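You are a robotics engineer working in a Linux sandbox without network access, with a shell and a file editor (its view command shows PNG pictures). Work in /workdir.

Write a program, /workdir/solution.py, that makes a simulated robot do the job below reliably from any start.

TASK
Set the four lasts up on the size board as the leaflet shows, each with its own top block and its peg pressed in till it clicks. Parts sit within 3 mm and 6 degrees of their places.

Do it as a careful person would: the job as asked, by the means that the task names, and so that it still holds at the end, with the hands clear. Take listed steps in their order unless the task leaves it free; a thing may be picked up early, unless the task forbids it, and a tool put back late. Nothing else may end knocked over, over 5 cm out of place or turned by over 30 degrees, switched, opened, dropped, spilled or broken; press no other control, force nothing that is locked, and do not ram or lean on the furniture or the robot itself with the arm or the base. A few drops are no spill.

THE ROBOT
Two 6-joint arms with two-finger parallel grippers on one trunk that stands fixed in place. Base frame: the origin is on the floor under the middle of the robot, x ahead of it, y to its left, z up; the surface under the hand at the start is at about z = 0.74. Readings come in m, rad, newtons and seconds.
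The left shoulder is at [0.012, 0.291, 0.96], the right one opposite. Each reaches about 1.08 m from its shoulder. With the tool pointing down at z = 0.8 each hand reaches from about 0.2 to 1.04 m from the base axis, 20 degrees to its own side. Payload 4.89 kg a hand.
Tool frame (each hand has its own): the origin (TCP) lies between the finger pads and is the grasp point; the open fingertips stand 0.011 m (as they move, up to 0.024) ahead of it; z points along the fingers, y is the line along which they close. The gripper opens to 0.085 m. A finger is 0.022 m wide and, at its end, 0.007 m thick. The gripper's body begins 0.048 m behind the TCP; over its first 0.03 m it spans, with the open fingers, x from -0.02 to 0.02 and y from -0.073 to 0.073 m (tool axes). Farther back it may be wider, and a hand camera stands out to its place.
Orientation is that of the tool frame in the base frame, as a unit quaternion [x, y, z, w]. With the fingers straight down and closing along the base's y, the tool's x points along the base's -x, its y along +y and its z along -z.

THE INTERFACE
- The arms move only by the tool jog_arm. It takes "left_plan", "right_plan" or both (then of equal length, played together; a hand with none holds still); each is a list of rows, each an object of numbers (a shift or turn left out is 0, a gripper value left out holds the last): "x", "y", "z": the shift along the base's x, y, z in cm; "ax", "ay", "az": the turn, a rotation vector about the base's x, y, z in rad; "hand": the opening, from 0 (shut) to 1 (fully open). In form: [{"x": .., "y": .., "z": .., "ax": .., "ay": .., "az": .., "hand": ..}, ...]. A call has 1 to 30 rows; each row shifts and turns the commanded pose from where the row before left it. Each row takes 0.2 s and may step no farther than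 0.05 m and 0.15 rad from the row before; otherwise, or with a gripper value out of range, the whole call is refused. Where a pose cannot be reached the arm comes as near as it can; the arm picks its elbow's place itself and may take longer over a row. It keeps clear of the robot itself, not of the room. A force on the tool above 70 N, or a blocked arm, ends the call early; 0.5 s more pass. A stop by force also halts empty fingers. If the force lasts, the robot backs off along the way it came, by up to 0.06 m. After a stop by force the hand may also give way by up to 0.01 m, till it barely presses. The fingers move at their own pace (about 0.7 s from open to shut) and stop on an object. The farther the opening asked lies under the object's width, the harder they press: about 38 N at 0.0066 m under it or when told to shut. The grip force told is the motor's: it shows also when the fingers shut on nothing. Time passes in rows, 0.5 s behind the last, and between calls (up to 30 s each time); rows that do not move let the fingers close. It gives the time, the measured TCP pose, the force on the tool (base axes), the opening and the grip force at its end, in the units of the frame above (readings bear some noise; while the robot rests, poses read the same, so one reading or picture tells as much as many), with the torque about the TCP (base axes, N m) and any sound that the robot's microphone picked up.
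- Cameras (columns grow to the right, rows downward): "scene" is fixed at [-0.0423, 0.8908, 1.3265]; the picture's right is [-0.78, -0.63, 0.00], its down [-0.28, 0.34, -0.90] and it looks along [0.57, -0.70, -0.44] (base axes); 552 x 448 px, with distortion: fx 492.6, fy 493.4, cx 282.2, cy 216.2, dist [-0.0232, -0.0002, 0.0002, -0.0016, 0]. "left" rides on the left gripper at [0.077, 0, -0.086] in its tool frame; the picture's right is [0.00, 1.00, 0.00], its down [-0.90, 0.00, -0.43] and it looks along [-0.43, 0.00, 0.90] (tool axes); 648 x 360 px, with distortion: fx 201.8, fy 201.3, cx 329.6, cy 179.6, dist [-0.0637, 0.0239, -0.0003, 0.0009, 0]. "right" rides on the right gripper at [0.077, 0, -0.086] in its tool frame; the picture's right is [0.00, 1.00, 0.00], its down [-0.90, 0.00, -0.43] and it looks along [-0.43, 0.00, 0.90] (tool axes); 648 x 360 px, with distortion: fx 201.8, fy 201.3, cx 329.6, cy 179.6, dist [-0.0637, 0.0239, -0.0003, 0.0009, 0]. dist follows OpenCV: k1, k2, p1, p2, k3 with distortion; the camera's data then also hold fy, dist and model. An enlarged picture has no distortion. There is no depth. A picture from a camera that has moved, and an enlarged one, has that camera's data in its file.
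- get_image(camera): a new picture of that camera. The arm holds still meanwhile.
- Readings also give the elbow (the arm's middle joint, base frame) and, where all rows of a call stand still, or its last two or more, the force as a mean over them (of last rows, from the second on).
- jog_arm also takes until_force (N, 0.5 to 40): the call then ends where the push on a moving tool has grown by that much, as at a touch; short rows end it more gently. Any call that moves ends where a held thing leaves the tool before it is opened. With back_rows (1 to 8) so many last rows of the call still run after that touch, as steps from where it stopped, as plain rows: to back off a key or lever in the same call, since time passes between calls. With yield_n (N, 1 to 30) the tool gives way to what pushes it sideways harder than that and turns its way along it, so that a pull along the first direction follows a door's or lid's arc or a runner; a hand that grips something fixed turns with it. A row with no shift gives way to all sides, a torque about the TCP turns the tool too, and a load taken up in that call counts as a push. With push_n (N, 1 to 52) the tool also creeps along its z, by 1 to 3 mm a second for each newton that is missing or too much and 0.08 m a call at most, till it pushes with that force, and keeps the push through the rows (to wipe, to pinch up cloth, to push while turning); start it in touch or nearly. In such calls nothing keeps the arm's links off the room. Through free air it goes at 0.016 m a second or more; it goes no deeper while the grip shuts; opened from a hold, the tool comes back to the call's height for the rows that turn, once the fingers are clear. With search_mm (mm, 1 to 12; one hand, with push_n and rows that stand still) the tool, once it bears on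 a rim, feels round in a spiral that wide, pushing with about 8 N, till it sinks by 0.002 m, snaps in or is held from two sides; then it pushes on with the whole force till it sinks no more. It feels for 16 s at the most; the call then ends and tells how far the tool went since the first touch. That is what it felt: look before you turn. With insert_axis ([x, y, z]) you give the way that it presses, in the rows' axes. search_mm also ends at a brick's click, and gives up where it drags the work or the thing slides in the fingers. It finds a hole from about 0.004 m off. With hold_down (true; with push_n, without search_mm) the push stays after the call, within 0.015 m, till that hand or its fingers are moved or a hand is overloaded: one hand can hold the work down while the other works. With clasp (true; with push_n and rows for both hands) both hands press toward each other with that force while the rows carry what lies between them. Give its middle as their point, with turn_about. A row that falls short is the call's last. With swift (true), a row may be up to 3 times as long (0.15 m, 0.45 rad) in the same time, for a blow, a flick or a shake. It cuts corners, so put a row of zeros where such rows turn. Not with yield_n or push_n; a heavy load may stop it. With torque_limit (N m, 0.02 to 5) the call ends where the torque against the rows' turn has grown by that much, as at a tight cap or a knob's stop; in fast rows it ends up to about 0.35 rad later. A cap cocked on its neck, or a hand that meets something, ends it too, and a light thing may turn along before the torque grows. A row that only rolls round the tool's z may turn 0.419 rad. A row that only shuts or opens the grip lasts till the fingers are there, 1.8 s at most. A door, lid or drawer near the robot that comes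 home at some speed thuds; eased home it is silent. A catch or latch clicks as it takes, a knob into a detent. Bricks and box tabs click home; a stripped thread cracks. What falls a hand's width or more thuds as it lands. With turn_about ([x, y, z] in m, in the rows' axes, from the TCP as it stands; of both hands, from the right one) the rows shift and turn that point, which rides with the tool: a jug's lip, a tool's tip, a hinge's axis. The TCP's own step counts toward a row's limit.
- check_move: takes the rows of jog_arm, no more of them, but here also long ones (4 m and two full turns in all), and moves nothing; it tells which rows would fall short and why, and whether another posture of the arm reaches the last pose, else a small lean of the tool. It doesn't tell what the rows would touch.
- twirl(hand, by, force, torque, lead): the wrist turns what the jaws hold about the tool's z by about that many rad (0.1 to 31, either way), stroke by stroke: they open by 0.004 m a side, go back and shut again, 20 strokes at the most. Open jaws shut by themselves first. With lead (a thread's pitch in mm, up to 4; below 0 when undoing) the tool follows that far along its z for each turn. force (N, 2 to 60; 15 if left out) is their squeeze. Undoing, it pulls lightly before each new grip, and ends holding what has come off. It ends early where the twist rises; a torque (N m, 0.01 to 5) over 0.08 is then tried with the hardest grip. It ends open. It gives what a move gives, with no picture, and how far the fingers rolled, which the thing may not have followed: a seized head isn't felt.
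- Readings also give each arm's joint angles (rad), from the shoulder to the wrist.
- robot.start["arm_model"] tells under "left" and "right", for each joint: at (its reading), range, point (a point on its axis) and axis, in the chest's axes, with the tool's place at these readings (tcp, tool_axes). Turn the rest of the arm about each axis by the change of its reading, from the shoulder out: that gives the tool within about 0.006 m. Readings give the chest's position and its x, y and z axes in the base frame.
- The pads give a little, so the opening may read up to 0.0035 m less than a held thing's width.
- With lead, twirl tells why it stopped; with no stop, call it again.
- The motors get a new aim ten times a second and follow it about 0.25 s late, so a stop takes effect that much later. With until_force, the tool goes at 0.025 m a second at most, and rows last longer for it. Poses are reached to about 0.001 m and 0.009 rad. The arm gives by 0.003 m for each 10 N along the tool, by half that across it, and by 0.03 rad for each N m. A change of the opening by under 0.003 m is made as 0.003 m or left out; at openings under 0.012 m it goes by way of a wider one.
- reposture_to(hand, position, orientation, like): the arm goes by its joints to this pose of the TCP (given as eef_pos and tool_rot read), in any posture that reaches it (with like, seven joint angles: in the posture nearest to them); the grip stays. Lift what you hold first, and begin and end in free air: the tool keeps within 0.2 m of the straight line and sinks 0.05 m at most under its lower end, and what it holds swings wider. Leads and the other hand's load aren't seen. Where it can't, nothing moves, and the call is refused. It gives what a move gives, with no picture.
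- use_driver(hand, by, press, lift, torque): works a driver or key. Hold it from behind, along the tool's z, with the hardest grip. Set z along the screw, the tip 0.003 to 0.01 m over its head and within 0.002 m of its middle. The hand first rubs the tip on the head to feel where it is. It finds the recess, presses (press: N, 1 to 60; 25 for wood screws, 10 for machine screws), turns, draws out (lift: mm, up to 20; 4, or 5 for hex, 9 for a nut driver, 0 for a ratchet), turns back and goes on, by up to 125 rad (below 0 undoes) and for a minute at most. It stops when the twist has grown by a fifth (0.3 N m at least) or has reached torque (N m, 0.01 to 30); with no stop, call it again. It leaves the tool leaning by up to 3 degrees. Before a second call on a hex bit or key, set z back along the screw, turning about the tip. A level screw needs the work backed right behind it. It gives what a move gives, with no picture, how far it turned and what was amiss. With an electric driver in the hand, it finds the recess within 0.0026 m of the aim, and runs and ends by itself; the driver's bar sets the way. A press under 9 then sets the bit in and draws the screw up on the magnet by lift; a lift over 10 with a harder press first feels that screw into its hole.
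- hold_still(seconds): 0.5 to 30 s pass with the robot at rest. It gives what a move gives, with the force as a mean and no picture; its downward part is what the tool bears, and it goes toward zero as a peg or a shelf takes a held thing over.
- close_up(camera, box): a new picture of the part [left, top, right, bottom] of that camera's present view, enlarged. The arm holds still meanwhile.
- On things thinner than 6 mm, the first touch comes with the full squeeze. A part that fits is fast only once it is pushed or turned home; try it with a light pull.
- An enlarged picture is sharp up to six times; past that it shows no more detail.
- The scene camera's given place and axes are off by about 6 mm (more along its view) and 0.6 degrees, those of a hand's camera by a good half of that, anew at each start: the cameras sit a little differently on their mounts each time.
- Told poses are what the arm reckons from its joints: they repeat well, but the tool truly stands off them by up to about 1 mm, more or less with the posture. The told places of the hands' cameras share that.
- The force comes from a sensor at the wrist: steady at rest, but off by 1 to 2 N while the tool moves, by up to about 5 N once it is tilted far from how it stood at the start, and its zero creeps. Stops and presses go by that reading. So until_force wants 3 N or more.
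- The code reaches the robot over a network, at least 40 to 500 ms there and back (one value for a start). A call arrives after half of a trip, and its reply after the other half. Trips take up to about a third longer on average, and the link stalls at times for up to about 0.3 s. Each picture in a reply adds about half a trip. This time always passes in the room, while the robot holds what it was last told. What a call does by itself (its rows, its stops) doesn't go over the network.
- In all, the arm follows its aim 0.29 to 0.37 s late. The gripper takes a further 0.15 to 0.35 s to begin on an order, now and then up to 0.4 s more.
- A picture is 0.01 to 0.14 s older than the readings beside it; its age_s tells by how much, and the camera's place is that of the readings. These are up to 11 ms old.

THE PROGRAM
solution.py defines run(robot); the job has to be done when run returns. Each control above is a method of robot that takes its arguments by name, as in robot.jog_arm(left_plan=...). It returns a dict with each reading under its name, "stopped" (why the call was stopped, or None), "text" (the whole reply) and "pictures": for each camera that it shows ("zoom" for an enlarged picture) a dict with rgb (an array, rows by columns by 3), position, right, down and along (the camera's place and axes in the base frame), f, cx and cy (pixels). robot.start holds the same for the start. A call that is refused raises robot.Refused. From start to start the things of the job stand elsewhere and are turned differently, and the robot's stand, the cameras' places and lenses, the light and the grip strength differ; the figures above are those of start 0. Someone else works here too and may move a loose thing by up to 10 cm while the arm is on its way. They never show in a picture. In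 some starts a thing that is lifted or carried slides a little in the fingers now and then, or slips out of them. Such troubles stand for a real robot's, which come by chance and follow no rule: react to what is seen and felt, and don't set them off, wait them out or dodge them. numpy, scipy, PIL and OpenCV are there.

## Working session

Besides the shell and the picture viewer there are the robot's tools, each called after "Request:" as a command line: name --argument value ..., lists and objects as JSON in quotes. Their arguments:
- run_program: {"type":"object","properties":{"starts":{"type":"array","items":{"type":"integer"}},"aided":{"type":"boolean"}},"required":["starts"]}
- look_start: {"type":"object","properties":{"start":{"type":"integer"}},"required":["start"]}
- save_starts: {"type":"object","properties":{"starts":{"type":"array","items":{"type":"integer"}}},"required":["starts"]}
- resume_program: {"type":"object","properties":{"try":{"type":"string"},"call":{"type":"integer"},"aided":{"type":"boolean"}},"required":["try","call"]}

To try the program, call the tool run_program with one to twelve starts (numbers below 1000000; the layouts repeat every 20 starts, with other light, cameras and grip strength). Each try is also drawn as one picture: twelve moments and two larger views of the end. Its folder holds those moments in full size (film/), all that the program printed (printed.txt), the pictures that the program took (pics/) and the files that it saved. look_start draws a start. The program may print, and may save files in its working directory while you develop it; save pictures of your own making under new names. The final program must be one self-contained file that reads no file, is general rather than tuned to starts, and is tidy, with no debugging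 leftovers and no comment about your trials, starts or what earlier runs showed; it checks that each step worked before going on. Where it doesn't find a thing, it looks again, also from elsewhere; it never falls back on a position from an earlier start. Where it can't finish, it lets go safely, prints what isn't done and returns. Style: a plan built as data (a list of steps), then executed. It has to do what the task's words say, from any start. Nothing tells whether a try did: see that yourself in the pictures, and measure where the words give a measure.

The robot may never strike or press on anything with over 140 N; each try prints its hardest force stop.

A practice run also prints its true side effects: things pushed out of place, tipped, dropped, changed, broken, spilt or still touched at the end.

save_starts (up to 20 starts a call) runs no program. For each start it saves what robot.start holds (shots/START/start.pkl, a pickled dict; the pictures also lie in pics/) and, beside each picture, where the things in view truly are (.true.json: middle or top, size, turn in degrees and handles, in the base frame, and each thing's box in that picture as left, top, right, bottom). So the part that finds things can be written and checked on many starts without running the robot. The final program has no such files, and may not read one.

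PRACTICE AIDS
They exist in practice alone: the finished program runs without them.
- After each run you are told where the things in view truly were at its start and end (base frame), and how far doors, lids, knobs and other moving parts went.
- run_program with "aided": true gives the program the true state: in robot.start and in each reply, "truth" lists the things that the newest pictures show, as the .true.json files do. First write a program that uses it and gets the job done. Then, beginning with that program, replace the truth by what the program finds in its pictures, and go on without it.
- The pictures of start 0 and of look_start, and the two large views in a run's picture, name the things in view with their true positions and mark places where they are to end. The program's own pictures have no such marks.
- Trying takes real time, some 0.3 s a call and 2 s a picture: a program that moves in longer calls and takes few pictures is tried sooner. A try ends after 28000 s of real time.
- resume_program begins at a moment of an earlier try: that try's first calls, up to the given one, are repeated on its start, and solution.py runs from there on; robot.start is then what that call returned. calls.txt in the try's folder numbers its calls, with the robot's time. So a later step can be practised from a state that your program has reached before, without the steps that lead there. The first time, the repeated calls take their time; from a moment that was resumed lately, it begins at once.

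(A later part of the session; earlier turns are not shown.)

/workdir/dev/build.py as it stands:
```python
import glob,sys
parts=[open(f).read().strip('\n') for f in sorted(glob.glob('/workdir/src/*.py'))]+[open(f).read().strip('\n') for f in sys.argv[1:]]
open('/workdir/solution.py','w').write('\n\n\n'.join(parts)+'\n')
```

```bash
cd /workdir && head -30 runs/054_start127/dbg.txt | cut -c1-160; python3 dev/build.py; awk 'length>120' solution.py; wc solution.py; python3 -m pyflakes solution.py 2>&1 | head; grep -n "print(" solution.py
```

```text
== red top block left cost 6.0 tilt 17 cam h w 30 [0.93 0.24 0.75] t 540.7 call 1
  #0 confirm block 0.99 1.00 0.3 -1.3 0 0 0 0.4
  #1 hold 0.57/0.81 1.6 2.1 -2.6 6.5 -0.5 -4.2 open 30.0 
  #2 hold 0.81/0.81 -0.2 -0.2 0.5 1.9 0.2 0.9 open 30.0 
  #2 take_aim last 0.93 0.42 2.8 0 0 0 0 -0.2
  #3 hold 0.84/0.84 -0.2 0 0.5 0.6 0.6 0.3 open 30.0 
  #3 take_aim last 0.83 0.37 2.8 0.1 0.1 0 0 -0.1
  feel put_in True left 4.0 [ 0.5 -0.5  1.1]
  #4 seated red top block True base 0.90 own 0.69 0 0 0 0 0 -0.4
== white peg left cost 0.0 tilt 0 cam h w 16 [0.65 0.42 0.8 ] t 584.4 call 20
  #5 confirm peg 0.93 0.66 -0.7 -0.2 0 0 0 -5.8
  #6 hold 0.89/0.89 -0.5 0.2 -0.5 0 0.7 0 open 16.0 
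  #7 hold 0.95/0.95 0 0 0.1 0.1 0.3 -0.1 open 16.0 
  #7 take_aim block 0.92 1.00 2.2 0 0 0 0 0
  #8 hold 0.93/0.93 -0.1 0 0 -0.1 0 0 open 16.0 
  #8 take_aim block 0.91 0.81 2.4 -0.1 0 0 0 0
  feel put_in False left -2.7 [ 0.2 -0.5  0.6]
  #9 seated white peg True base 0.29 own 0.87 1.2 -0.5 5.8 0.3 0.1 0
  feel press True left 36.5 [ 0.5 -0.5 -0.4]
  push [ 569.2 -139.   891.3] [-1.   0.   0.2]
  push [ 570.2 -139.2  889.5] [-0.7  0.1  8.2]
  push [ 569.9 -139.6  884. ] [-1.   0.   9.8]
  push [ 569.4 -139.   878.4] [ 0.2 -0.4  9.7]
  push [ 569.6 -139.3  872.6] [ 0.1 -0.1  9.9]
  SOUND heard: snap 'snap'
  push [ 570.  -139.3  866. ] [-0.3  0.5  9.8]
  push [ 569.8 -139.2  864.7] [ 0.8 -0.2 15.5]
  push [ 570.1 -139.2  864.7] [-1.9  3.  22.3]
  push [ 570.  -139.1  864.6] [-1.2  1.5 25.4]
== blue peg right cost 0.0 tilt 0 cam h w 16 [ 0.59 -0.44  0.79] t 651.9 call 54
 1873 12315 96903 solution.py
python3.13: No module named pyflakes
673:    def footprint(origins, name):
684:        pixels, areas = footprint(origins, paint)
689:            pixels, areas = footprint(origins, paint)
692:            pixels, areas = footprint(origins, name)
1789:                print(f"The {part.name} is out of its place.")
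1838:                print("Setback:", setback)
1869:            print("Setback:", setback)
1873:            print("Not done:", step.title)
```

```bash
cd /workdir && cat src/b1_shape.py src/b3_parts.py src/b4_hand.py
```

```text
# ---------------------------------------------------------------- shapes

class Shape:
    """A closed triangle mesh with the lines that show on it.

    lofts: (rings, paints) each; rings are closed sections of equal length, paints name
    the colour between one ring and the next. marks: (line, surface normal or zeros, cue) each;
    walking along the line, the cue is strong on the left and weak on the right.
    rimmed: whether the silhouette counts among its lines. decals: (polygon, paint) each.
    """

    def __init__(self, lofts, marks=(), rimmed=True, decals=()):
        self.rimmed, self.decals = rimmed, decals
        points, faces, paints = [], [], []
        for rings, colours in lofts:
            rings = np.asarray(rings)
            count, size = rings.shape[:2]
            index = sum(map(len, points)) + np.arange(count * size).reshape(count, size)
            points.append(rings.reshape(-1, 3))
            following = np.roll(index, -1, axis=1)
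            for i, j in itertools.product(range(count - 1), range(size)):
                a, b, c, d = index[i, j], following[i, j], following[i + 1, j], index[i + 1, j]
                faces += [(a, b, c), (a, c, d)]
                paints += 2 * [colours[i] if isinstance(colours[i], str) else colours[i][j]]
            for ring, paint in ((index[0, ::-1], colours[0]), (index[-1], colours[-1])):
                for j in range(size // 2 - 1):
                    faces += [(ring[j], ring[j + 1], ring[-j - 2]), (ring[j], ring[-j - 2], ring[-j - 1])]
                    paints += 2 * [paint]
        self.points, self.faces, self.paints = np.concatenate(points), np.array(faces), np.array(paints)
        corners = self.points[self.faces]
        self.middles = corners.mean(axis=1)
        spans = np.cross(corners[:, 1] - corners[:, 0], corners[:, 2] - corners[:, 0])
        self.normals, self.areas = unit(spans), np.linalg.norm(spans, axis=1) / 2
        owner = {(face[k], face[(k + 1) % 3]): n for n, face in enumerate(faces) for k in range(3)}
        self.edges = np.array(list(owner))
        self.own_face = np.array(list(owner.values()))
        self.far_face = np.array([owner[b, a] for a, b in owner])
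        volumes = np.linalg.det(corners)
        self.centre = volumes @ corners.sum(axis=1) / (4 * volumes.sum())
        self.radius = np.linalg.norm(self.points - self.centre, axis=1).max()
        self.marks = [np.concatenate(column) for column in zip(*(self._mark(*mark) for mark in marks))]
        self.skin, self.skin_face = self._scatter(600)

    @staticmethod
    def _mark(line, normal, cue):
        line = np.asarray(line, float)
        normals = np.broadcast_to(normal, (len(line) - 1, 3))
        return (line[1:] + line[:-1]) / 2, unit(np.diff(line, axis=0)), normals, np.full(len(normals), cue)

    def _scatter(self, count):
        """Points spread evenly over the surface, and the face of each."""
        steps = (np.arange(count) + 0.5) / count
        face = np.searchsorted(np.cumsum(self.areas), steps * self.areas.sum())
        u, v = (np.outer([0.7548777, 0.5698403], np.arange(count)) + 0.5) % 1
        weights = np.stack([1 - np.sqrt(u), np.sqrt(u) * (1 - v), np.sqrt(u) * v], axis=1)
        return np.einsum("nk,nkd->nd", weights, self.points[self.faces[face]]), face

    def painted(self, paint):
        """The polygons on it that have that paint."""
        return [*self.points[self.faces[self.paints == paint]], *(spot for spot, name in self.decals if name == paint)]

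    def rim(self, eye, spacing):
        """Samples along the edges where the surface turns away from the eye: (edge, fraction).
        There are fewer on an edge that is seen nearly end on."""
        facing = np.einsum("ij,ij->i", self.normals, eye - self.middles) > 0
        edge = np.flatnonzero(facing[self.own_face] & ~facing[self.far_face])
        start, end = np.moveaxis(self.points[self.edges[edge]], 1, 0)
        length, as_seen = np.linalg.norm([end - start, np.cross(end - start, unit(start - eye))], axis=2)
        reach = np.r_[0, np.cumsum(length * np.minimum(2 * as_seen / np.maximum(length, 1e-9), 1) ** 2)]
        stops = np.arange(spacing / 2, reach[-1], spacing)
        k = np.searchsorted(reach, stops) - 1
        return edge[k], (stops - reach[k]) / (reach[k + 1] - reach[k])

    def hides(self, eye, points, margin=2 * MM):
        """Which of the points lie behind the shape as seen from the eye."""
        front = np.einsum("ij,ij->i", self.normals, eye - self.middles) > 0
        a, b, c = (self.points[self.faces[front, k]] - eye for k in range(3))
        rays = points - eye
        sides = [rays @ np.cross(p, q).T for p, q in ((b, a), (c, b), (a, c))]
        through = (sides[0] > 0) & (sides[1] > 0) & (sides[2] > 0)
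        limit = 1 - margin / np.linalg.norm(rays, axis=1)
        nearer = np.einsum("ij,ij->i", a, self.normals[front]) > limit[:, None] * (rays @ self.normals[front].T)
        return (through & nearer).any(axis=1)

    def encloses(self, points, depth):
        """Which of the points lie deeper than that inside the shape."""
        inside = np.linalg.norm(points - self.centre, axis=1) < self.radius
        for side in (Z, Y, -Y, X, -X):
            inside[inside] = self.hides(self.centre + side, points[inside], depth)
        return inside


def circle(centre, radius, count=16):
    angles = np.linspace(0, 2 * np.pi, count + 1)
    return np.asarray(centre) + radius * np.stack([np.cos(angles), np.sin(angles), 0 * angles], axis=1)


def section_ring(row):
    """A row of LAST_SECTIONS as a closed ring, up the left side and down the right."""
    width, height = np.reshape(row[2:], (-1, 2)).T
    y = row[1] + np.r_[width, -width[::-1]]
    return np.stack([np.full(len(y), row[0]), y, np.r_[height, height[::-1]]], axis=1)


NOTCH_BACK, STRIPE, NOTCH_FRONT, TOE_CAP = 7, 11, 14, 18    # rows of LAST_SECTIONS
SEAT, LAST_TOP = 31.8 * MM, 75.6 * MM
PEG_HOLE, THIMBLE = MM * np.array([-23.6, 2.1, 0]), MM * np.array([-62.4, 0.2, 0])
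BLOCK_PLAY = 0.6 * MM
SCALE = {"white": 1.0, "blue": 176 / 189, "yellow": 163 / 189, "red": 150 / 189}
HEAD_RADIUS, HEAD_LENGTH, SHAFT_RADIUS, PEG_BITE = 8 * MM, 15 * MM, 3 * MM, 10 * MM
BOARD_SIZE, POCKET_DEPTH, POCKET_PLAY = MM * np.array([235.5, 359.2, 14]), 4 * MM, 0.5 * MM
DOT_X, DOT_RADIUS, DOT_SHIFT, HEEL_X = 16.7 * MM, 9.0 * MM, 13.5 * MM, 35.8 * MM
POCKET_Y = {"white": -131.7 * MM, "blue": -41.6 * MM, "yellow": 46.4 * MM, "red": 131.6 * MM}
HOLDER_SIZE, HOLDER_HOLE, HOLDER_FLOOR = MM * np.array([100, 30, 36]), 28 * MM, 5 * MM
LEAFLET_SIZE, LEAFLET_RIDGE = np.array([0.193, 0.42, 0.265]), 0.145
TABLE_LOW, TABLE_HIGH = np.array([-0.3, -0.61]), np.array([0.53, 0.61])    # in the board's frame; a wall at +x


def last_rings(colour, first, final, levels=slice(None)):
    return np.array([section_ring(np.r_[row[:2], row[2:].reshape(-1, 2)[levels].ravel()])
                     for row in SCALE[colour] * LAST_SECTIONS[first:final + 1]])


def divided(line, step):
    return [np.linspace(a, b, 2 + int(np.linalg.norm(b - a) / step)) for a, b in zip(line, line[1:])]


def paint_border(ring, toward):
    """Marks along an open run of a ring, between green and a colour that lies toward +x or -x."""
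    return [(piece, unit(np.cross(toward * X, piece[1] - piece[0])), "green")
            for piece in divided(ring[::-toward], 2 * MM)]


def creases(ring):
    """Marks along the sharp edges round a flat end face."""
    return [(piece, np.zeros(3), "shade") for piece in divided(np.vstack([ring, ring[:1]]), 3 * MM)]


def last_shape(colour):
    """Origin: the middle of the sole; x toward the toe."""
    scale, final = SCALE[colour], len(LAST_SECTIONS) - 1
    fore = last_rings(colour, NOTCH_FRONT, final)
    notch = last_rings(colour, NOTCH_BACK, NOTCH_FRONT, slice(3, None))
    thimble = scale * (THIMBLE + LAST_TOP * Z)
    return Shape(
        [(last_rings(colour, 0, NOTCH_BACK), NOTCH_BACK * ["green"]),
         (last_rings(colour, NOTCH_BACK, NOTCH_FRONT, slice(4)), (NOTCH_FRONT - NOTCH_BACK) * ["green"]),
         (fore, (TOE_CAP - NOTCH_FRONT) * ["green"] + (final - TOE_CAP) * [colour])],
        [(circle(thimble, 6 * MM)[::-1], Z, "green"),
         (circle(thimble, 3.8 * MM)[::-1], Z, "light"),
         (circle(scale * (PEG_HOLE + SEAT * Z), 3.4 * MM)[::-1], Z, "light")]
        + paint_border(fore[TOE_CAP - NOTCH_FRONT], 1) + creases(notch[0]) + creases(notch[-1]))


def block_shapes(colour):
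    """The block with all its lines, with those that show once it is seated, and with its peg hole alone.

    It shares its last's frame: seated, both have the same pose.
    """
    rings = last_rings(colour, NOTCH_BACK, NOTCH_FRONT, slice(3, None))
    rings[0, :, 0] += BLOCK_PLAY
    rings[-1, :, 0] -= BLOCK_PLAY
    stripe, paints = STRIPE - NOTCH_BACK, (len(rings) - 1) * ["green"]
    paints[stripe] = 2 * ["green"] + 5 * [colour] + 3 * ["green"]
    hole = circle(SCALE[colour] * (PEG_HOLE + LAST_TOP * Z), 3.7 * MM, 36)[::-1]
    borders = paint_border(rings[stripe, 2:-2], 1) + paint_border(rings[stripe + 1, 2:-2], -1)
    return (Shape([(rings, paints)], [(hole, Z, "light")] + borders + creases(rings[0]) + creases(rings[-1])),
            Shape([(rings, paints)], [(hole[::3], Z, "light")] + borders, rimmed=False),
            Shape([(rings, paints)], [(hole, Z, "light")], rimmed=False))


def shaft_length(colour):
    return SCALE[colour] * (LAST_TOP - SEAT) + PEG_BITE


def peg_shape(colour):
    """Origin: the underside of the head; z from the tip toward the head."""
    length = shaft_length(colour)
    shaft = [(1.2 * MM, -length), (SHAFT_RADIUS, 3.5 * MM - length), (SHAFT_RADIUS, 0)]
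    head = [(HEAD_RADIUS, 0), (HEAD_RADIUS, HEAD_LENGTH - 1.4 * MM), (HEAD_RADIUS - 1.2 * MM, HEAD_LENGTH)]
    return Shape([([circle(z * Z, radius, 24)[:-1] for radius, z in profile], 2 * [paint])
                  for profile, paint in ((shaft, "steel"), (head, colour))])


def rectangle(x0, x1, y0, y1):
    return np.array([(x0, y0, 0), (x1, y0, 0), (x1, y1, 0), (x0, y1, 0)])


def pocket_pose(colour):
    """Where a last sits, in the board's frame."""
    return frame((HEEL_X - SCALE[colour] * LAST_SECTIONS[0, 0], POCKET_Y[colour], BOARD_SIZE[2] - POCKET_DEPTH))


def board_shape():
    """Origin: the foot of the near edge's middle; x toward the toes."""
    length, width, height = BOARD_SIZE
    dots = [(circle((DOT_X, POCKET_Y[colour] + DOT_SHIFT, height), DOT_RADIUS, 20), colour) for colour in COLOURS]
    marks = [(dot, Z, "shade") for dot, _ in dots]
    for colour in COLOURS:
        rows = SCALE[colour] * LAST_SECTIONS
        half = rows[:, 2::2].max(axis=1)
        rim = np.c_[np.r_[rows[:, 0], rows[::-1, 0]], np.r_[rows[:, 1] + half, (rows[:, 1] - half)[::-1]]]
        run = unit(np.roll(rim, -1, axis=0) - np.roll(rim, 1, axis=0))
        rim = np.c_[rim + POCKET_PLAY * run[:, ::-1] * (-1, 1), np.full(len(rim), POCKET_DEPTH)]
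        marks.append((place(pocket_pose(colour), np.vstack([rim, rim[:1]])), Z, "light"))
    foot = rectangle(0, length, -width / 2, width / 2)
    return Shape([([foot, foot + height * Z], ["wood"])], marks, rimmed=False, decals=dots)


def holder_shape():
    """Origin: the middle of its foot; x along its two holes."""
    length, width, height = HOLDER_SIZE
    foot = rectangle(-length / 2, length / 2, -width / 2, width / 2)
    return Shape([([foot, foot + height * Z], ["wood"])],
                 [(circle((x, 0, height), 3.5 * MM)[::-1], Z, "light") for x in (-HOLDER_HOLE, HOLDER_HOLE)])


def leaflet_shape():
    """Origin: the middle of its front edge; the sheet leans toward +x."""
    depth, width, height = LEAFLET_SIZE
    rings = [rectangle(part * LEAFLET_RIDGE, depth + part * (LEAFLET_RIDGE + MM - depth), -width / 2, width / 2)
             + part * height * Z for part in np.linspace(0, 1, 25)]
    return Shape([(rings, 24 * ["paper"])])


# ---------------------------------------------------------------- the hand's shape

DOWN = np.diag([-1.0, 1.0, -1.0])
FULL_OPENING, EMPTY, PAD_HALF_WIDTH = 85 * MM, 2.5 * MM, 11 * MM
CAMERA_PLACE = MM * np.array([77, 0, -86])


def fingertip(opening):
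    """How far the fingertips stand ahead of the TCP."""
    return 0.011 + 0.0546 * (np.sqrt(1 - ((opening / 2 - 0.0052) / 0.05715) ** 2) - 0.757)


def finger_boxes(opening):
    """The fingers and the palm as boxes (low corner, high corner) in the tool frame."""
    gap, tip = opening / 2 / MM, fingertip(opening) / MM
    finger = [(11, gap, gap + 7, tip - 38, tip),
              (8, gap + 7, gap + 13.5, tip - 38, tip - 5),
              (19.5, gap - 1, gap + 14, tip - 52, tip - 38),
              (14, gap + 14, gap + 32, tip - 56, tip - 36),
              (14, gap / 2 + 22, 0.6 * gap + 48, -48, tip - 52),
              (19.5, 0.75 * gap - 3, 0.8 * gap + 15, -48, tip - 52)]
    return MM * np.array([box for half, near, far, back, front in finger for box in (
        ((-half, near, back), (half, far, front)), ((-half, -far, back), (half, -near, front)))]
        + [((-20, -73, -100), (20, 73, -48))])


BODY_BOXES = MM * np.array([((-39, -42, -300), (39, 42, -98)), ((-55, -18, -124), (-30, 18, -79)),
                            ((39, -14, -125), (99, 14, -82))])
WRIST_BALL = 0.065 * unit(np.array([step for step in itertools.product(range(-2, 3), repeat=3) if any(step)]))


def box_points(low, high, spacing):
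    axes = [np.linspace(a, b, 2 + int((b - a) / spacing)) for a, b in zip(low, high)]
    grid = np.stack(np.meshgrid(*axes), axis=-1).reshape(-1, 3)
    return grid[(np.isclose(grid, low) | np.isclose(grid, high)).any(axis=1)]


@functools.cache
def finger_points(opening):
    """Points on the fingers and the palm, in the tool frame."""
    return np.vstack([box_points(low, high, 6 * MM if high[2] > 0 else 14 * MM) for low, high in finger_boxes(opening)])


@functools.cache
def hand_points(opening):
    return np.vstack([finger_points(opening), *(box_points(low, high, 14 * MM) for low, high in BODY_BOXES)])
```

```bash
cd /workdir && cat src/c_view.py src/d_fit.py src/f_things.py
```

```text
# ---------------------------------------------------------------- pictures

TABLE_COLOUR = np.array([100, 84.5, 73])


def soft(value, threshold, width):
    return np.clip((value - threshold) / width + 0.5, 0, 1)


def disc_kernel(size):
    return cv2.getStructuringElement(cv2.MORPH_ELLIPSE, (size, size))


def colour_balance(view):
    """The gains that give the bare table, which fills the upper part of a wide view, its own colour."""
    width, height = view.size
    return TABLE_COLOUR / np.median(view.rgb[:height // 2, width // 8:-width // 8], axis=(0, 1))


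class View:
    """An undistorted picture with its camera's pose, and maps (cues) of what its pixels show."""

    def __init__(self, picture, mount=np.eye(4), balance=(1, 1, 1)):
        axes = np.stack([picture[key] for key in ("right", "down", "along")], axis=1)
        self.told = frame(picture["position"], Rotation.from_matrix(axes).as_matrix())
        self.pose = self.told @ mount
        self.f, self.middle = picture["f"], np.array([picture["cx"], picture["cy"]])
        self.rgb = cv2.GaussianBlur(picture["rgb"].astype(np.float32), (0, 0), 0.7)
        self.size = np.array(self.rgb.shape[1::-1])
        self.balance = np.float32(balance)
        self.tool, self.fingers = np.eye(4), ()
        self.cues = {}

    @property
    def eye(self):
        return self.pose[:3, 3]

    def depth(self, points):
        return (points - self.eye) @ self.pose[:3, 2]

    def project(self, points):
        local = (points - self.eye) @ self.pose[:3, :3]
        return self.middle + self.f * local[..., :2] / np.maximum(local[..., 2:], 0.01)

    def on_plane(self, pixels, height):
        flat = (np.asarray(pixels) - self.middle) / self.f
        rays = flat @ self.pose[:3, :2].T + self.pose[:3, 2]
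        return self.eye + rays * (height - self.eye[2]) / np.minimum(rays[..., 2:], -0.05)

    def shows(self, pixels):
        return np.all((pixels > 2) & (pixels < self.size - 3), axis=-1)

    def behind_hand(self, points):
        back = inverse(self.tool)
        eye = place(back, self.eye)
        rays = place(back, points) - eye + 1e-9
        hidden = np.zeros(len(points), bool)
        for low, high in self.fingers:
            near, far = np.sort([(low - MM - eye) / rays, (high + MM - eye) / rays], axis=0)
            hidden |= (near.max(axis=1) < np.minimum(far.min(axis=1), 1)) & (far.min(axis=1) > 0)
        return hidden

    def pick(self, image, pixels):
        whole = np.clip(np.rint(pixels), 0, self.size - 1).astype(int)
        return image[whole[..., 1], whole[..., 0]]

    def sample(self, image, pixels):
        return cv2.remap(image, np.float32(pixels), None, cv2.INTER_LINEAR, borderMode=cv2.BORDER_REPLICATE)

    def patches(self, name, others):
        """The connected patches in which a cue is strong: the middle and the number of pixels of each.
        What the other things account for is left out."""
        known = np.zeros(self.size[::-1], np.uint8)
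        for thing in others:
            for corners in thing.shape.painted(name):
                cv2.fillConvexPoly(known, np.int32(np.rint(self.project(place(thing.pose, corners)))), 1)
        masks = [np.uint8((self.cue(name) > 0.5) > cv2.dilate(known, disc_kernel(5)))]
        if name == "white":    # a white head and its bright shaft run together; opening parts them
            size = int(1.2 * HEAD_RADIUS * self.f / np.linalg.norm(self.on_plane(self.size / 2, TABLE) - self.eye)) | 1
            masks.append(cv2.morphologyEx(masks[0], cv2.MORPH_OPEN, disc_kernel(size)))
        found = []
        for mask in masks:
            _, _, stats, middles = cv2.connectedComponentsWithStats(mask)
            found += [(middle, count) for middle, count in zip(middles[1:], stats[1:, cv2.CC_STAT_AREA])
                      if count >= 12 and not any(np.linalg.norm(middle - other) < 2 for other, _ in found)]
        return found

    def cue(self, name):
        if not self.cues:
            r, g, b = np.moveaxis(np.log(self.rgb * self.balance + 6), 2, 0)
            light = (r + g + b) / 3
            spread = np.maximum(np.maximum(r, g), b) - np.minimum(np.minimum(r, g), b)
            self.cues = {
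                "light": light * 1.5,
                "green": soft(np.minimum(g - r, g - b), 0.13, 0.2),
                "red": soft(np.minimum(r - g, r - b), 0.62, 0.25),
                "blue": soft(np.minimum(b - r, (b - g) * 1.5), 0.35, 0.25),
                "yellow": soft(g - b, 0.72, 0.25) * soft(r - g, -0.08, 0.1) * soft(g - r, -0.42, 0.1),
                "white": soft(-spread, -0.15, 0.1) * soft(light, 4.88, 0.2),
                "paper": soft(-spread, -0.19, 0.1) * soft(light, np.percentile(light[::4, ::4], 96) - 0.28, 0.1),
                "steel": soft(-spread, -0.19, 0.1),
                "wood": soft(g - b, 0.24, 0.1) * soft(r - g, 0.05, 0.1),
            }
        return self.cues[name]

    def outline(self, shape, pose, spacing):
        """The shape's visible lines: points, their pixels, outward normals in the picture, cues,
        and whether each is on the silhouette."""
        eye = place(inverse(pose), self.eye)
        edge, fraction = shape.rim(eye, spacing)
        start, end = np.moveaxis(shape.points[shape.edges[edge]], 1, 0)
        points, tangents = start + fraction[:, None] * (end - start), unit(end - start)
        cues = shape.paints[shape.own_face[edge]]
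        outward = unit(np.cross(eye - points, tangents))
        keep = shape.rimmed & ~shape.hides(eye, points - 0.7 * MM * outward + 3 * (points - eye), 0)
        points, tangents, cues, rim_count = points[keep], tangents[keep], cues[keep], keep.sum()
        if shape.marks:
            spots, along, normals, names = shape.marks
            keep = (np.einsum("ij,ij->i", normals, unit(eye - spots)) > 0.33) | ~normals.any(axis=1)
            keep &= ~shape.hides(eye, spots) & (np.linalg.norm(np.cross(along, unit(eye - spots)), axis=1) > 0.4)
            points, tangents, cues = (np.concatenate(pair) for pair in (
                (points, spots[keep]), (tangents, along[keep]), (cues, names[keep])))
        pixels = self.project(place(pose, points))
        run = unit(self.project(place(pose, points + MM * tangents)) - pixels)
        return points, pixels, np.stack([-run[:, 1], run[:, 0]], axis=1), cues, np.arange(len(cues)) < rim_count

    def trace(self, pixels, normals, cues, reach):
        """For each pixel, how far along its normal the cue's edge lies (nan where there is none)."""
        steps = np.arange(-int(reach) - 4, int(reach) + 5)
        lines = pixels[:, None] + steps[None, :, None] * normals[:, None]
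        colours = self.sample(self.rgb, lines)
        fall = np.zeros((len(pixels), len(steps) - 6))
        for name in set(cues):
            rows = cues == name
            if name in ("shade", "paper", "steel", "white", "wood"):
                logs = np.log(colours[rows] + 10)
                fall[rows] = 2.5 * np.abs(logs[:, 1:-5] + logs[:, 2:-4] - logs[:, 4:-2] - logs[:, 5:-1]).max(axis=2) / 2
                if name == "steel":    # its own edge is faint, and the edge of a glint has steel outside it, too
                    outside = self.sample(self.cue(name), lines[rows])[:, 5:-1]
                    fall[rows] = np.minimum(1.5 * fall[rows], 1 - 0.6 * outside + 0.01 * fall[rows])
            else:
                value = self.sample(self.cue(name), lines[rows])
                fall[rows] = (value[:, :-6] + value[:, 1:-5] + value[:, 2:-4]
                              - value[:, 4:-2] - value[:, 5:-1] - value[:, 6:]) / 3
        peak = (fall[:, 1:-1] >= fall[:, :-2]) & (fall[:, 1:-1] >= fall[:, 2:])
        merit = np.minimum(fall[:, 1:-1], 1) * peak * (1 - 0.5 * (steps[4:-4] / (reach + 1)) ** 2)
        best, rows = merit.argmax(axis=1) + 4, np.arange(len(pixels))
        around = colours[rows[:, None], best[:, None] + np.arange(-3, 4)]
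        change = around[:, 0] - around[:, -1]
        share = np.einsum("nkc,nc->nk", around - around[:, -1:], change) / ((change ** 2).sum(axis=1)[:, None] + 1)
        offset = steps[best] + np.clip(share, 0, 1).sum(axis=1) - 3.5
        found = (merit.max(axis=1) > 0.3) & self.shows(pixels + offset[:, None] * normals)
        return np.where(found, offset, np.nan)


# ---------------------------------------------------------------- fitting shapes to pictures

Edges = namedtuple("Edges", "points misses slopes slack expected seen pixel")


class Fit(namedtuple("Fit", "pose matched expected seen", defaults=(None, 0, 0, 0))):
    """matched: how many points on a shape's lines lie on an edge; expected: how many should;
    seen: how many outlines' worth were in sight."""

    @property
    def score(self):
        return self.matched / (self.expected + 3)

    @property
    def worth(self):
        """For choosing between fits of one shape to the same views."""
        return self.score * self.matched ** 0.3


def freedom(shifts, turns, axes=np.eye(3), lever=np.zeros(3)):
    """The twists that a fit may use: how far a thing may lie off along and about each of the axes.

    lever leads from the point about which it turns to its centre.
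    """
    turns = np.diag(turns) @ axes.T
    return np.block([[np.diag(shifts) @ axes.T, np.zeros((3, 3))], [np.cross(turns, lever), turns]])


ON_TABLE = freedom((0.03, 0.03, 0), (0, 0, 0.5))
NEARLY_THERE = freedom((2 * MM, 2 * MM, 0), (0, 0, 0.01))
ANY_WAY = freedom((0.02, 0.02, 0.01), (0.3, 0.3, 0.5))


def behind(view, points, things):
    """Which of the points lie behind one of the things."""
    hidden = np.zeros(len(points), bool)
    for thing in things:
        back = inverse(thing.pose)
        eye, local = place(back, view.eye), place(back, points)
        near = np.linalg.norm(np.cross(unit(local - eye), thing.shape.centre - eye), axis=1) < thing.shape.radius
        if near.any():
            hidden[near] |= thing.shape.hides(eye, local[near])
    return hidden


def match_edges(view, shape, pose, reach, others=()):
    """Pairs the shape's lines with the picture's edges within reach. One green thing shows against
    another by its shade alone; an edge of shade need not show at all, and one of steel may not."""
    pixel = max(view.depth(place(pose, shape.centre)), 0.05) / view.f
    points, pixels, normals, cues, on_rim = view.outline(shape, pose, max(3 * pixel, shape.radius / 28))
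    points = place(pose, points)
    beyond = view.eye + 3 * (points + MM * normals @ view.pose[:3, :2].T - view.eye)
    green = [thing for thing in others if "green" in thing.shape.paints and "green" in shape.paints]
    cues = np.where(on_rim & behind(view, beyond, green), "shade", cues)
    keep = view.shows(pixels) & ~view.behind_hand(points) & ~behind(view, points, others)
    seen, offsets = keep.sum() / max(len(keep), 1), np.full(len(keep), np.nan)
    if keep.any():
        offsets[keep] = view.trace(pixels[keep], normals[keep], cues[keep], max(reach / pixel, 2))
    expected = np.select([~keep, ~np.isnan(offsets), cues == "shade", cues == "steel"], [0, 1, 0, 0.4], 1).sum()
    keep &= ~np.isnan(offsets)
    slant = np.einsum("ij,ij->i", normals, pixels - view.middle) / view.f
    slopes = normals @ view.pose[:3, :2].T - slant[:, None] * view.pose[:3, 2]
    misses, slack = offsets * view.depth(points) / view.f, np.where(cues == "steel", 1.5 * MM, 0.7 * MM)
    return Edges(points[keep], misses[keep], slopes[keep], slack[keep], expected, seen, pixel)


def robust_solve(jacobian, misses, scale, so_far, trust):
    """The step, in units of the prior, that best closes the misses.

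    Outliers count little, and all the misses together count as trust independent ones.
    """
    step = np.zeros(jacobian.shape[1])
    for width in (2 * scale, scale, scale, 0.6 * scale):
        weights = (1 + ((misses - jacobian @ step) / width) ** 2) ** -1.5 * min(1, trust / len(misses))
        weighted = jacobian.T * weights / (0.3 * MM) ** 2
        step = np.linalg.solve(weighted @ jacobian + np.eye(len(step)), weighted @ misses - so_far)
    return step


def fit(shape, pose, views, twists, reaches, others):
    """Moves the shape onto the edges in the views, looking for them within one reach after another."""
    so_far = np.zeros(len(twists))
    for reach in reaches:
        centre = place(pose, shape.centre)
        matches = [match_edges(view, shape, pose, reach, others) for view in views]
        points, misses, slopes, slack = (np.concatenate([match[k] for match in matches]) for k in range(4))
        expected, seen = sum(match.expected for match in matches), sum(match.seen for match in matches)
        if len(misses) < 8:
            return Fit(pose, 0, expected, seen)
        pixel = max(match.pixel for match in matches)
        jacobian = np.c_[slopes, np.cross(points - centre, slopes)] @ twists.T
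        step = robust_solve(jacobian, misses, max(reach / 2, pixel), so_far, 20)
        so_far += step
        twist = step @ twists
        pose = shifted(turned(pose, twist[3:], centre), twist[:3])
    return Fit(pose, np.sum(np.abs(misses - jacobian @ step) < np.maximum(slack, 1.2 * pixel)), expected, seen)


def calibrate(shape, pose, views):
    """From views of a fixed shape: its pose, and the camera's true pose in its told one."""
    mount, so_far = np.eye(4), np.zeros(12)
    spread = np.r_[0.03, 0.03, 0, 0, 0, 0.2, 3 * [6 * MM], 3 * [0.01]]
    for reach in MM * np.array([12, 10, 6, 4, 2, 1.5, 1.5]):
        centre, rows, misses, expected = place(pose, shape.centre), [], [], 0
        for view in views:
            view.pose = view.told @ mount
            edges = match_edges(view, shape, pose, reach)
            points, slopes, axes = edges.points, edges.slopes, view.pose[:3, :3]
            rows.append(np.c_[slopes, np.cross(points - centre, slopes),
                              -slopes @ axes, -np.cross(points - view.eye, slopes) @ axes] * spread)
            misses.append(edges.misses)
            expected += edges.expected
        misses = np.concatenate(misses)
        if len(misses) < 100:
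            return Fit(pose), mount
        step = robust_solve(np.vstack(rows), misses, max(reach / 2, MM), so_far, 60)
        so_far += step
        step = step * spread
        pose = shifted(turned(pose, step[3:6], centre), step[:3])
        mount = mount @ frame(step[6:9], turn(step[9:]))
    return Fit(pose, np.sum(np.abs(misses) < 1.2 * MM), expected), mount


def guesses(view, shape, paint, patches, rest, others):
    """Likely poses of a shape at rest, from patches of one of its paints: (likeness, pose) each."""
    spins = frame(), *(frame(rotation=turn(angle * Z)) for angle in np.radians(np.arange(5, 360, 5)))
    poses = np.array(spins) @ rest
    skins, normals = (np.einsum("yij,nj->yni", poses[:, :3, :3], vectors)
                      for vectors in (shape.skin, shape.normals[shape.skin_face]))
    skins += poses[:, None, :3, 3]
    paints = shape.paints[shape.skin_face]
    height = skins[0, paints == paint, 2].mean()

    def footprint(origins, name):
        """Where the skin points of one paint fall in the picture, and how many pixels each covers."""
        points = skins[:, paints == name] + origins[:, None]
        facing = np.maximum(np.einsum("ynd,ynd->yn", normals[:, paints == name], view.eye - points), 1e-6)
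        patch = shape.areas.sum() / len(paints)
        return view.project(points), patch * facing * view.f ** 2 / np.abs(view.depth(points)) ** 3

    found = []
    for middle, count in patches:
        spot = view.on_plane(middle, height)
        origins = (spot - skins[:, paints == paint].mean(axis=1)) * (1, 1, 0)
        pixels, areas = footprint(origins, paint)
        if not areas.sum(axis=1).min() / 4 < count < 2 * areas.sum(axis=1).max() or behind(view, spot[None], others)[0]:
            continue
        for _ in range(2):
            origins += spot - view.on_plane(np.einsum("yn,ynd->yd", areas, pixels) / areas.sum(axis=1)[:, None], height)
            pixels, areas = footprint(origins, paint)
        likeness = np.ones(len(poses))
        for name in set(paints):
            pixels, areas = footprint(origins, name)
            covered = (np.where(view.shows(pixels), view.pick(view.cue(name), pixels), 0.4) * areas).sum(axis=1)
            unexplained = (name == paint) * np.maximum(count - covered, 0)
            likeness *= 0.1 + (covered + 0.01 * count) / (areas.sum(axis=1) + unexplained + 0.014 * count)
        peaks = np.flatnonzero(likeness >= np.maximum(np.roll(likeness, 1), np.roll(likeness, -1)))
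        found += [(likeness[k], shifted(poses[k], origins[k])) for k in peaks[np.argsort(-likeness[peaks])][:4]]
    return found


# ---------------------------------------------------------------- the things on the table

FAIR = 0.5    # the score above which a fit is believed


def lying(shape, down):
    """The pose in which the shape rests on z = 0, with the given side of it as near down as it will stay."""
    facets = ConvexHull(shape.points).equations
    facets = facets[facets[:, :3] @ unit(np.array(down, float)) > 0.8]
    facet = facets[np.argmax(facets[:, :3] @ shape.centre + facets[:, 3])]
    return frame(-facet[3] * Z, swing(facet[:3], -Z))


class Thing:
    """Something on the table, and where it is believed to be (pose; None while that is unknown).

    paint: the colour by which it is spotted. rests: the ways it stands on z = 0 as a rule; falls: other ways;
    leanings: ways in which it needs something to lean on.
    """

    def __init__(self, name, shape, paint, rests=(np.eye(4),), falls=(), leanings=()):
        self.name, self.shape, self.paint = name, shape, paint
        self.rests, self.falls, self.leanings = list(rests), list(falls), list(leanings)
        self.seated_shape = shape    # the lines that show on it once it is in its place
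        self.pose = self.last_seen = None
        self.fitted = False

    @property
    def points(self):
        return place(self.pose, self.shape.points)

    @property
    def centre(self):
        return place(self.pose, self.shape.centre)

    def surroundings(self, margin):
        """Points that frame it in a picture."""
        return (self.points[::7, None] + margin * np.vstack([np.eye(3), -np.eye(3)])).reshape(-1, 3)

    def lose(self, where):
        self.pose, self.last_seen, self.fitted = None, where, False

    def gap(self, pose, other):
        """How far apart two poses of it are, at the worst point."""
        return np.linalg.norm(place(pose, self.shape.points) - place(other, self.shape.points), axis=1).max()

    def sunk(self, pose, others):
        """The share of its surface that would lie inside the table or one of the others."""
        points = place(pose, self.shape.skin[::4])
        inside = [other.shape.encloses(place(inverse(other.pose), points), 6 * MM) for other in others]
        return np.any([points[:, 2] < TABLE - 3 * MM, *inside], axis=0).mean()

    def refit(self, pose, views, others, twists=ON_TABLE, reach=None, shape=None):
        """The best fit near a pose, in those of the views that show it; shape: only some of its lines."""
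        points = place(pose, self.shape.skin[::10])
        views = [view for view in views if view.shows(view.project(points)).mean() > 0.2]
        if not views:
            return Fit(pose)
        reach = reach or max(self.shape.radius / 6, 5 * MM)
        return fit(shape or self.shape, pose, views, twists, np.geomspace(reach, 1.2 * MM, 7), others)

    def mishaps(self):
        """Poses in which it is apt to get stuck."""
        return []

    def credible(self, pose, views, others):
        """Whether a fit to the edges may be believed."""
        return True

    def search(self, views, others, rests, allowed, twists=ON_TABLE, fallen=False):
        """The best fit anywhere in the views; allowed tells which poses can be."""
        solids = [other for other in others if "holder" not in other.name]
        paints = [self.paint] + ["green"] * (fallen and "green" in self.shape.paints)
        seeds = [(np.inf, pose) for pose in self.mishaps() if twists is ANY_WAY]
        for view, paint in itertools.product(views, paints):
            patches = view.patches(paint, others)
            seeds += [seed for rest in rests for seed in guesses(view, self.shape, paint, patches, rest, others)]
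        tried, best = [], Fit()
        for _, pose in sorted(seeds, key=lambda seed: -seed[0]):
            if len(tried) >= 6 + 4 * len(rests) or (best.score > 0.85 and best.seen > 0.8):
                break
            fresh = all(self.gap(pose, other) > self.shape.radius / 4 for other in tried)
            if fresh and allowed(pose) and self.sunk(pose, solids) < 0.3:
                tried.append(pose)
                found = self.refit(pose, views, others, twists)
                if found.worth > best.worth and found.seen > 0.35 and self.sunk(found.pose, solids) < 0.04:
                    best = found if allowed(found.pose) and self.credible(found.pose, views, others) else best
        return best
```

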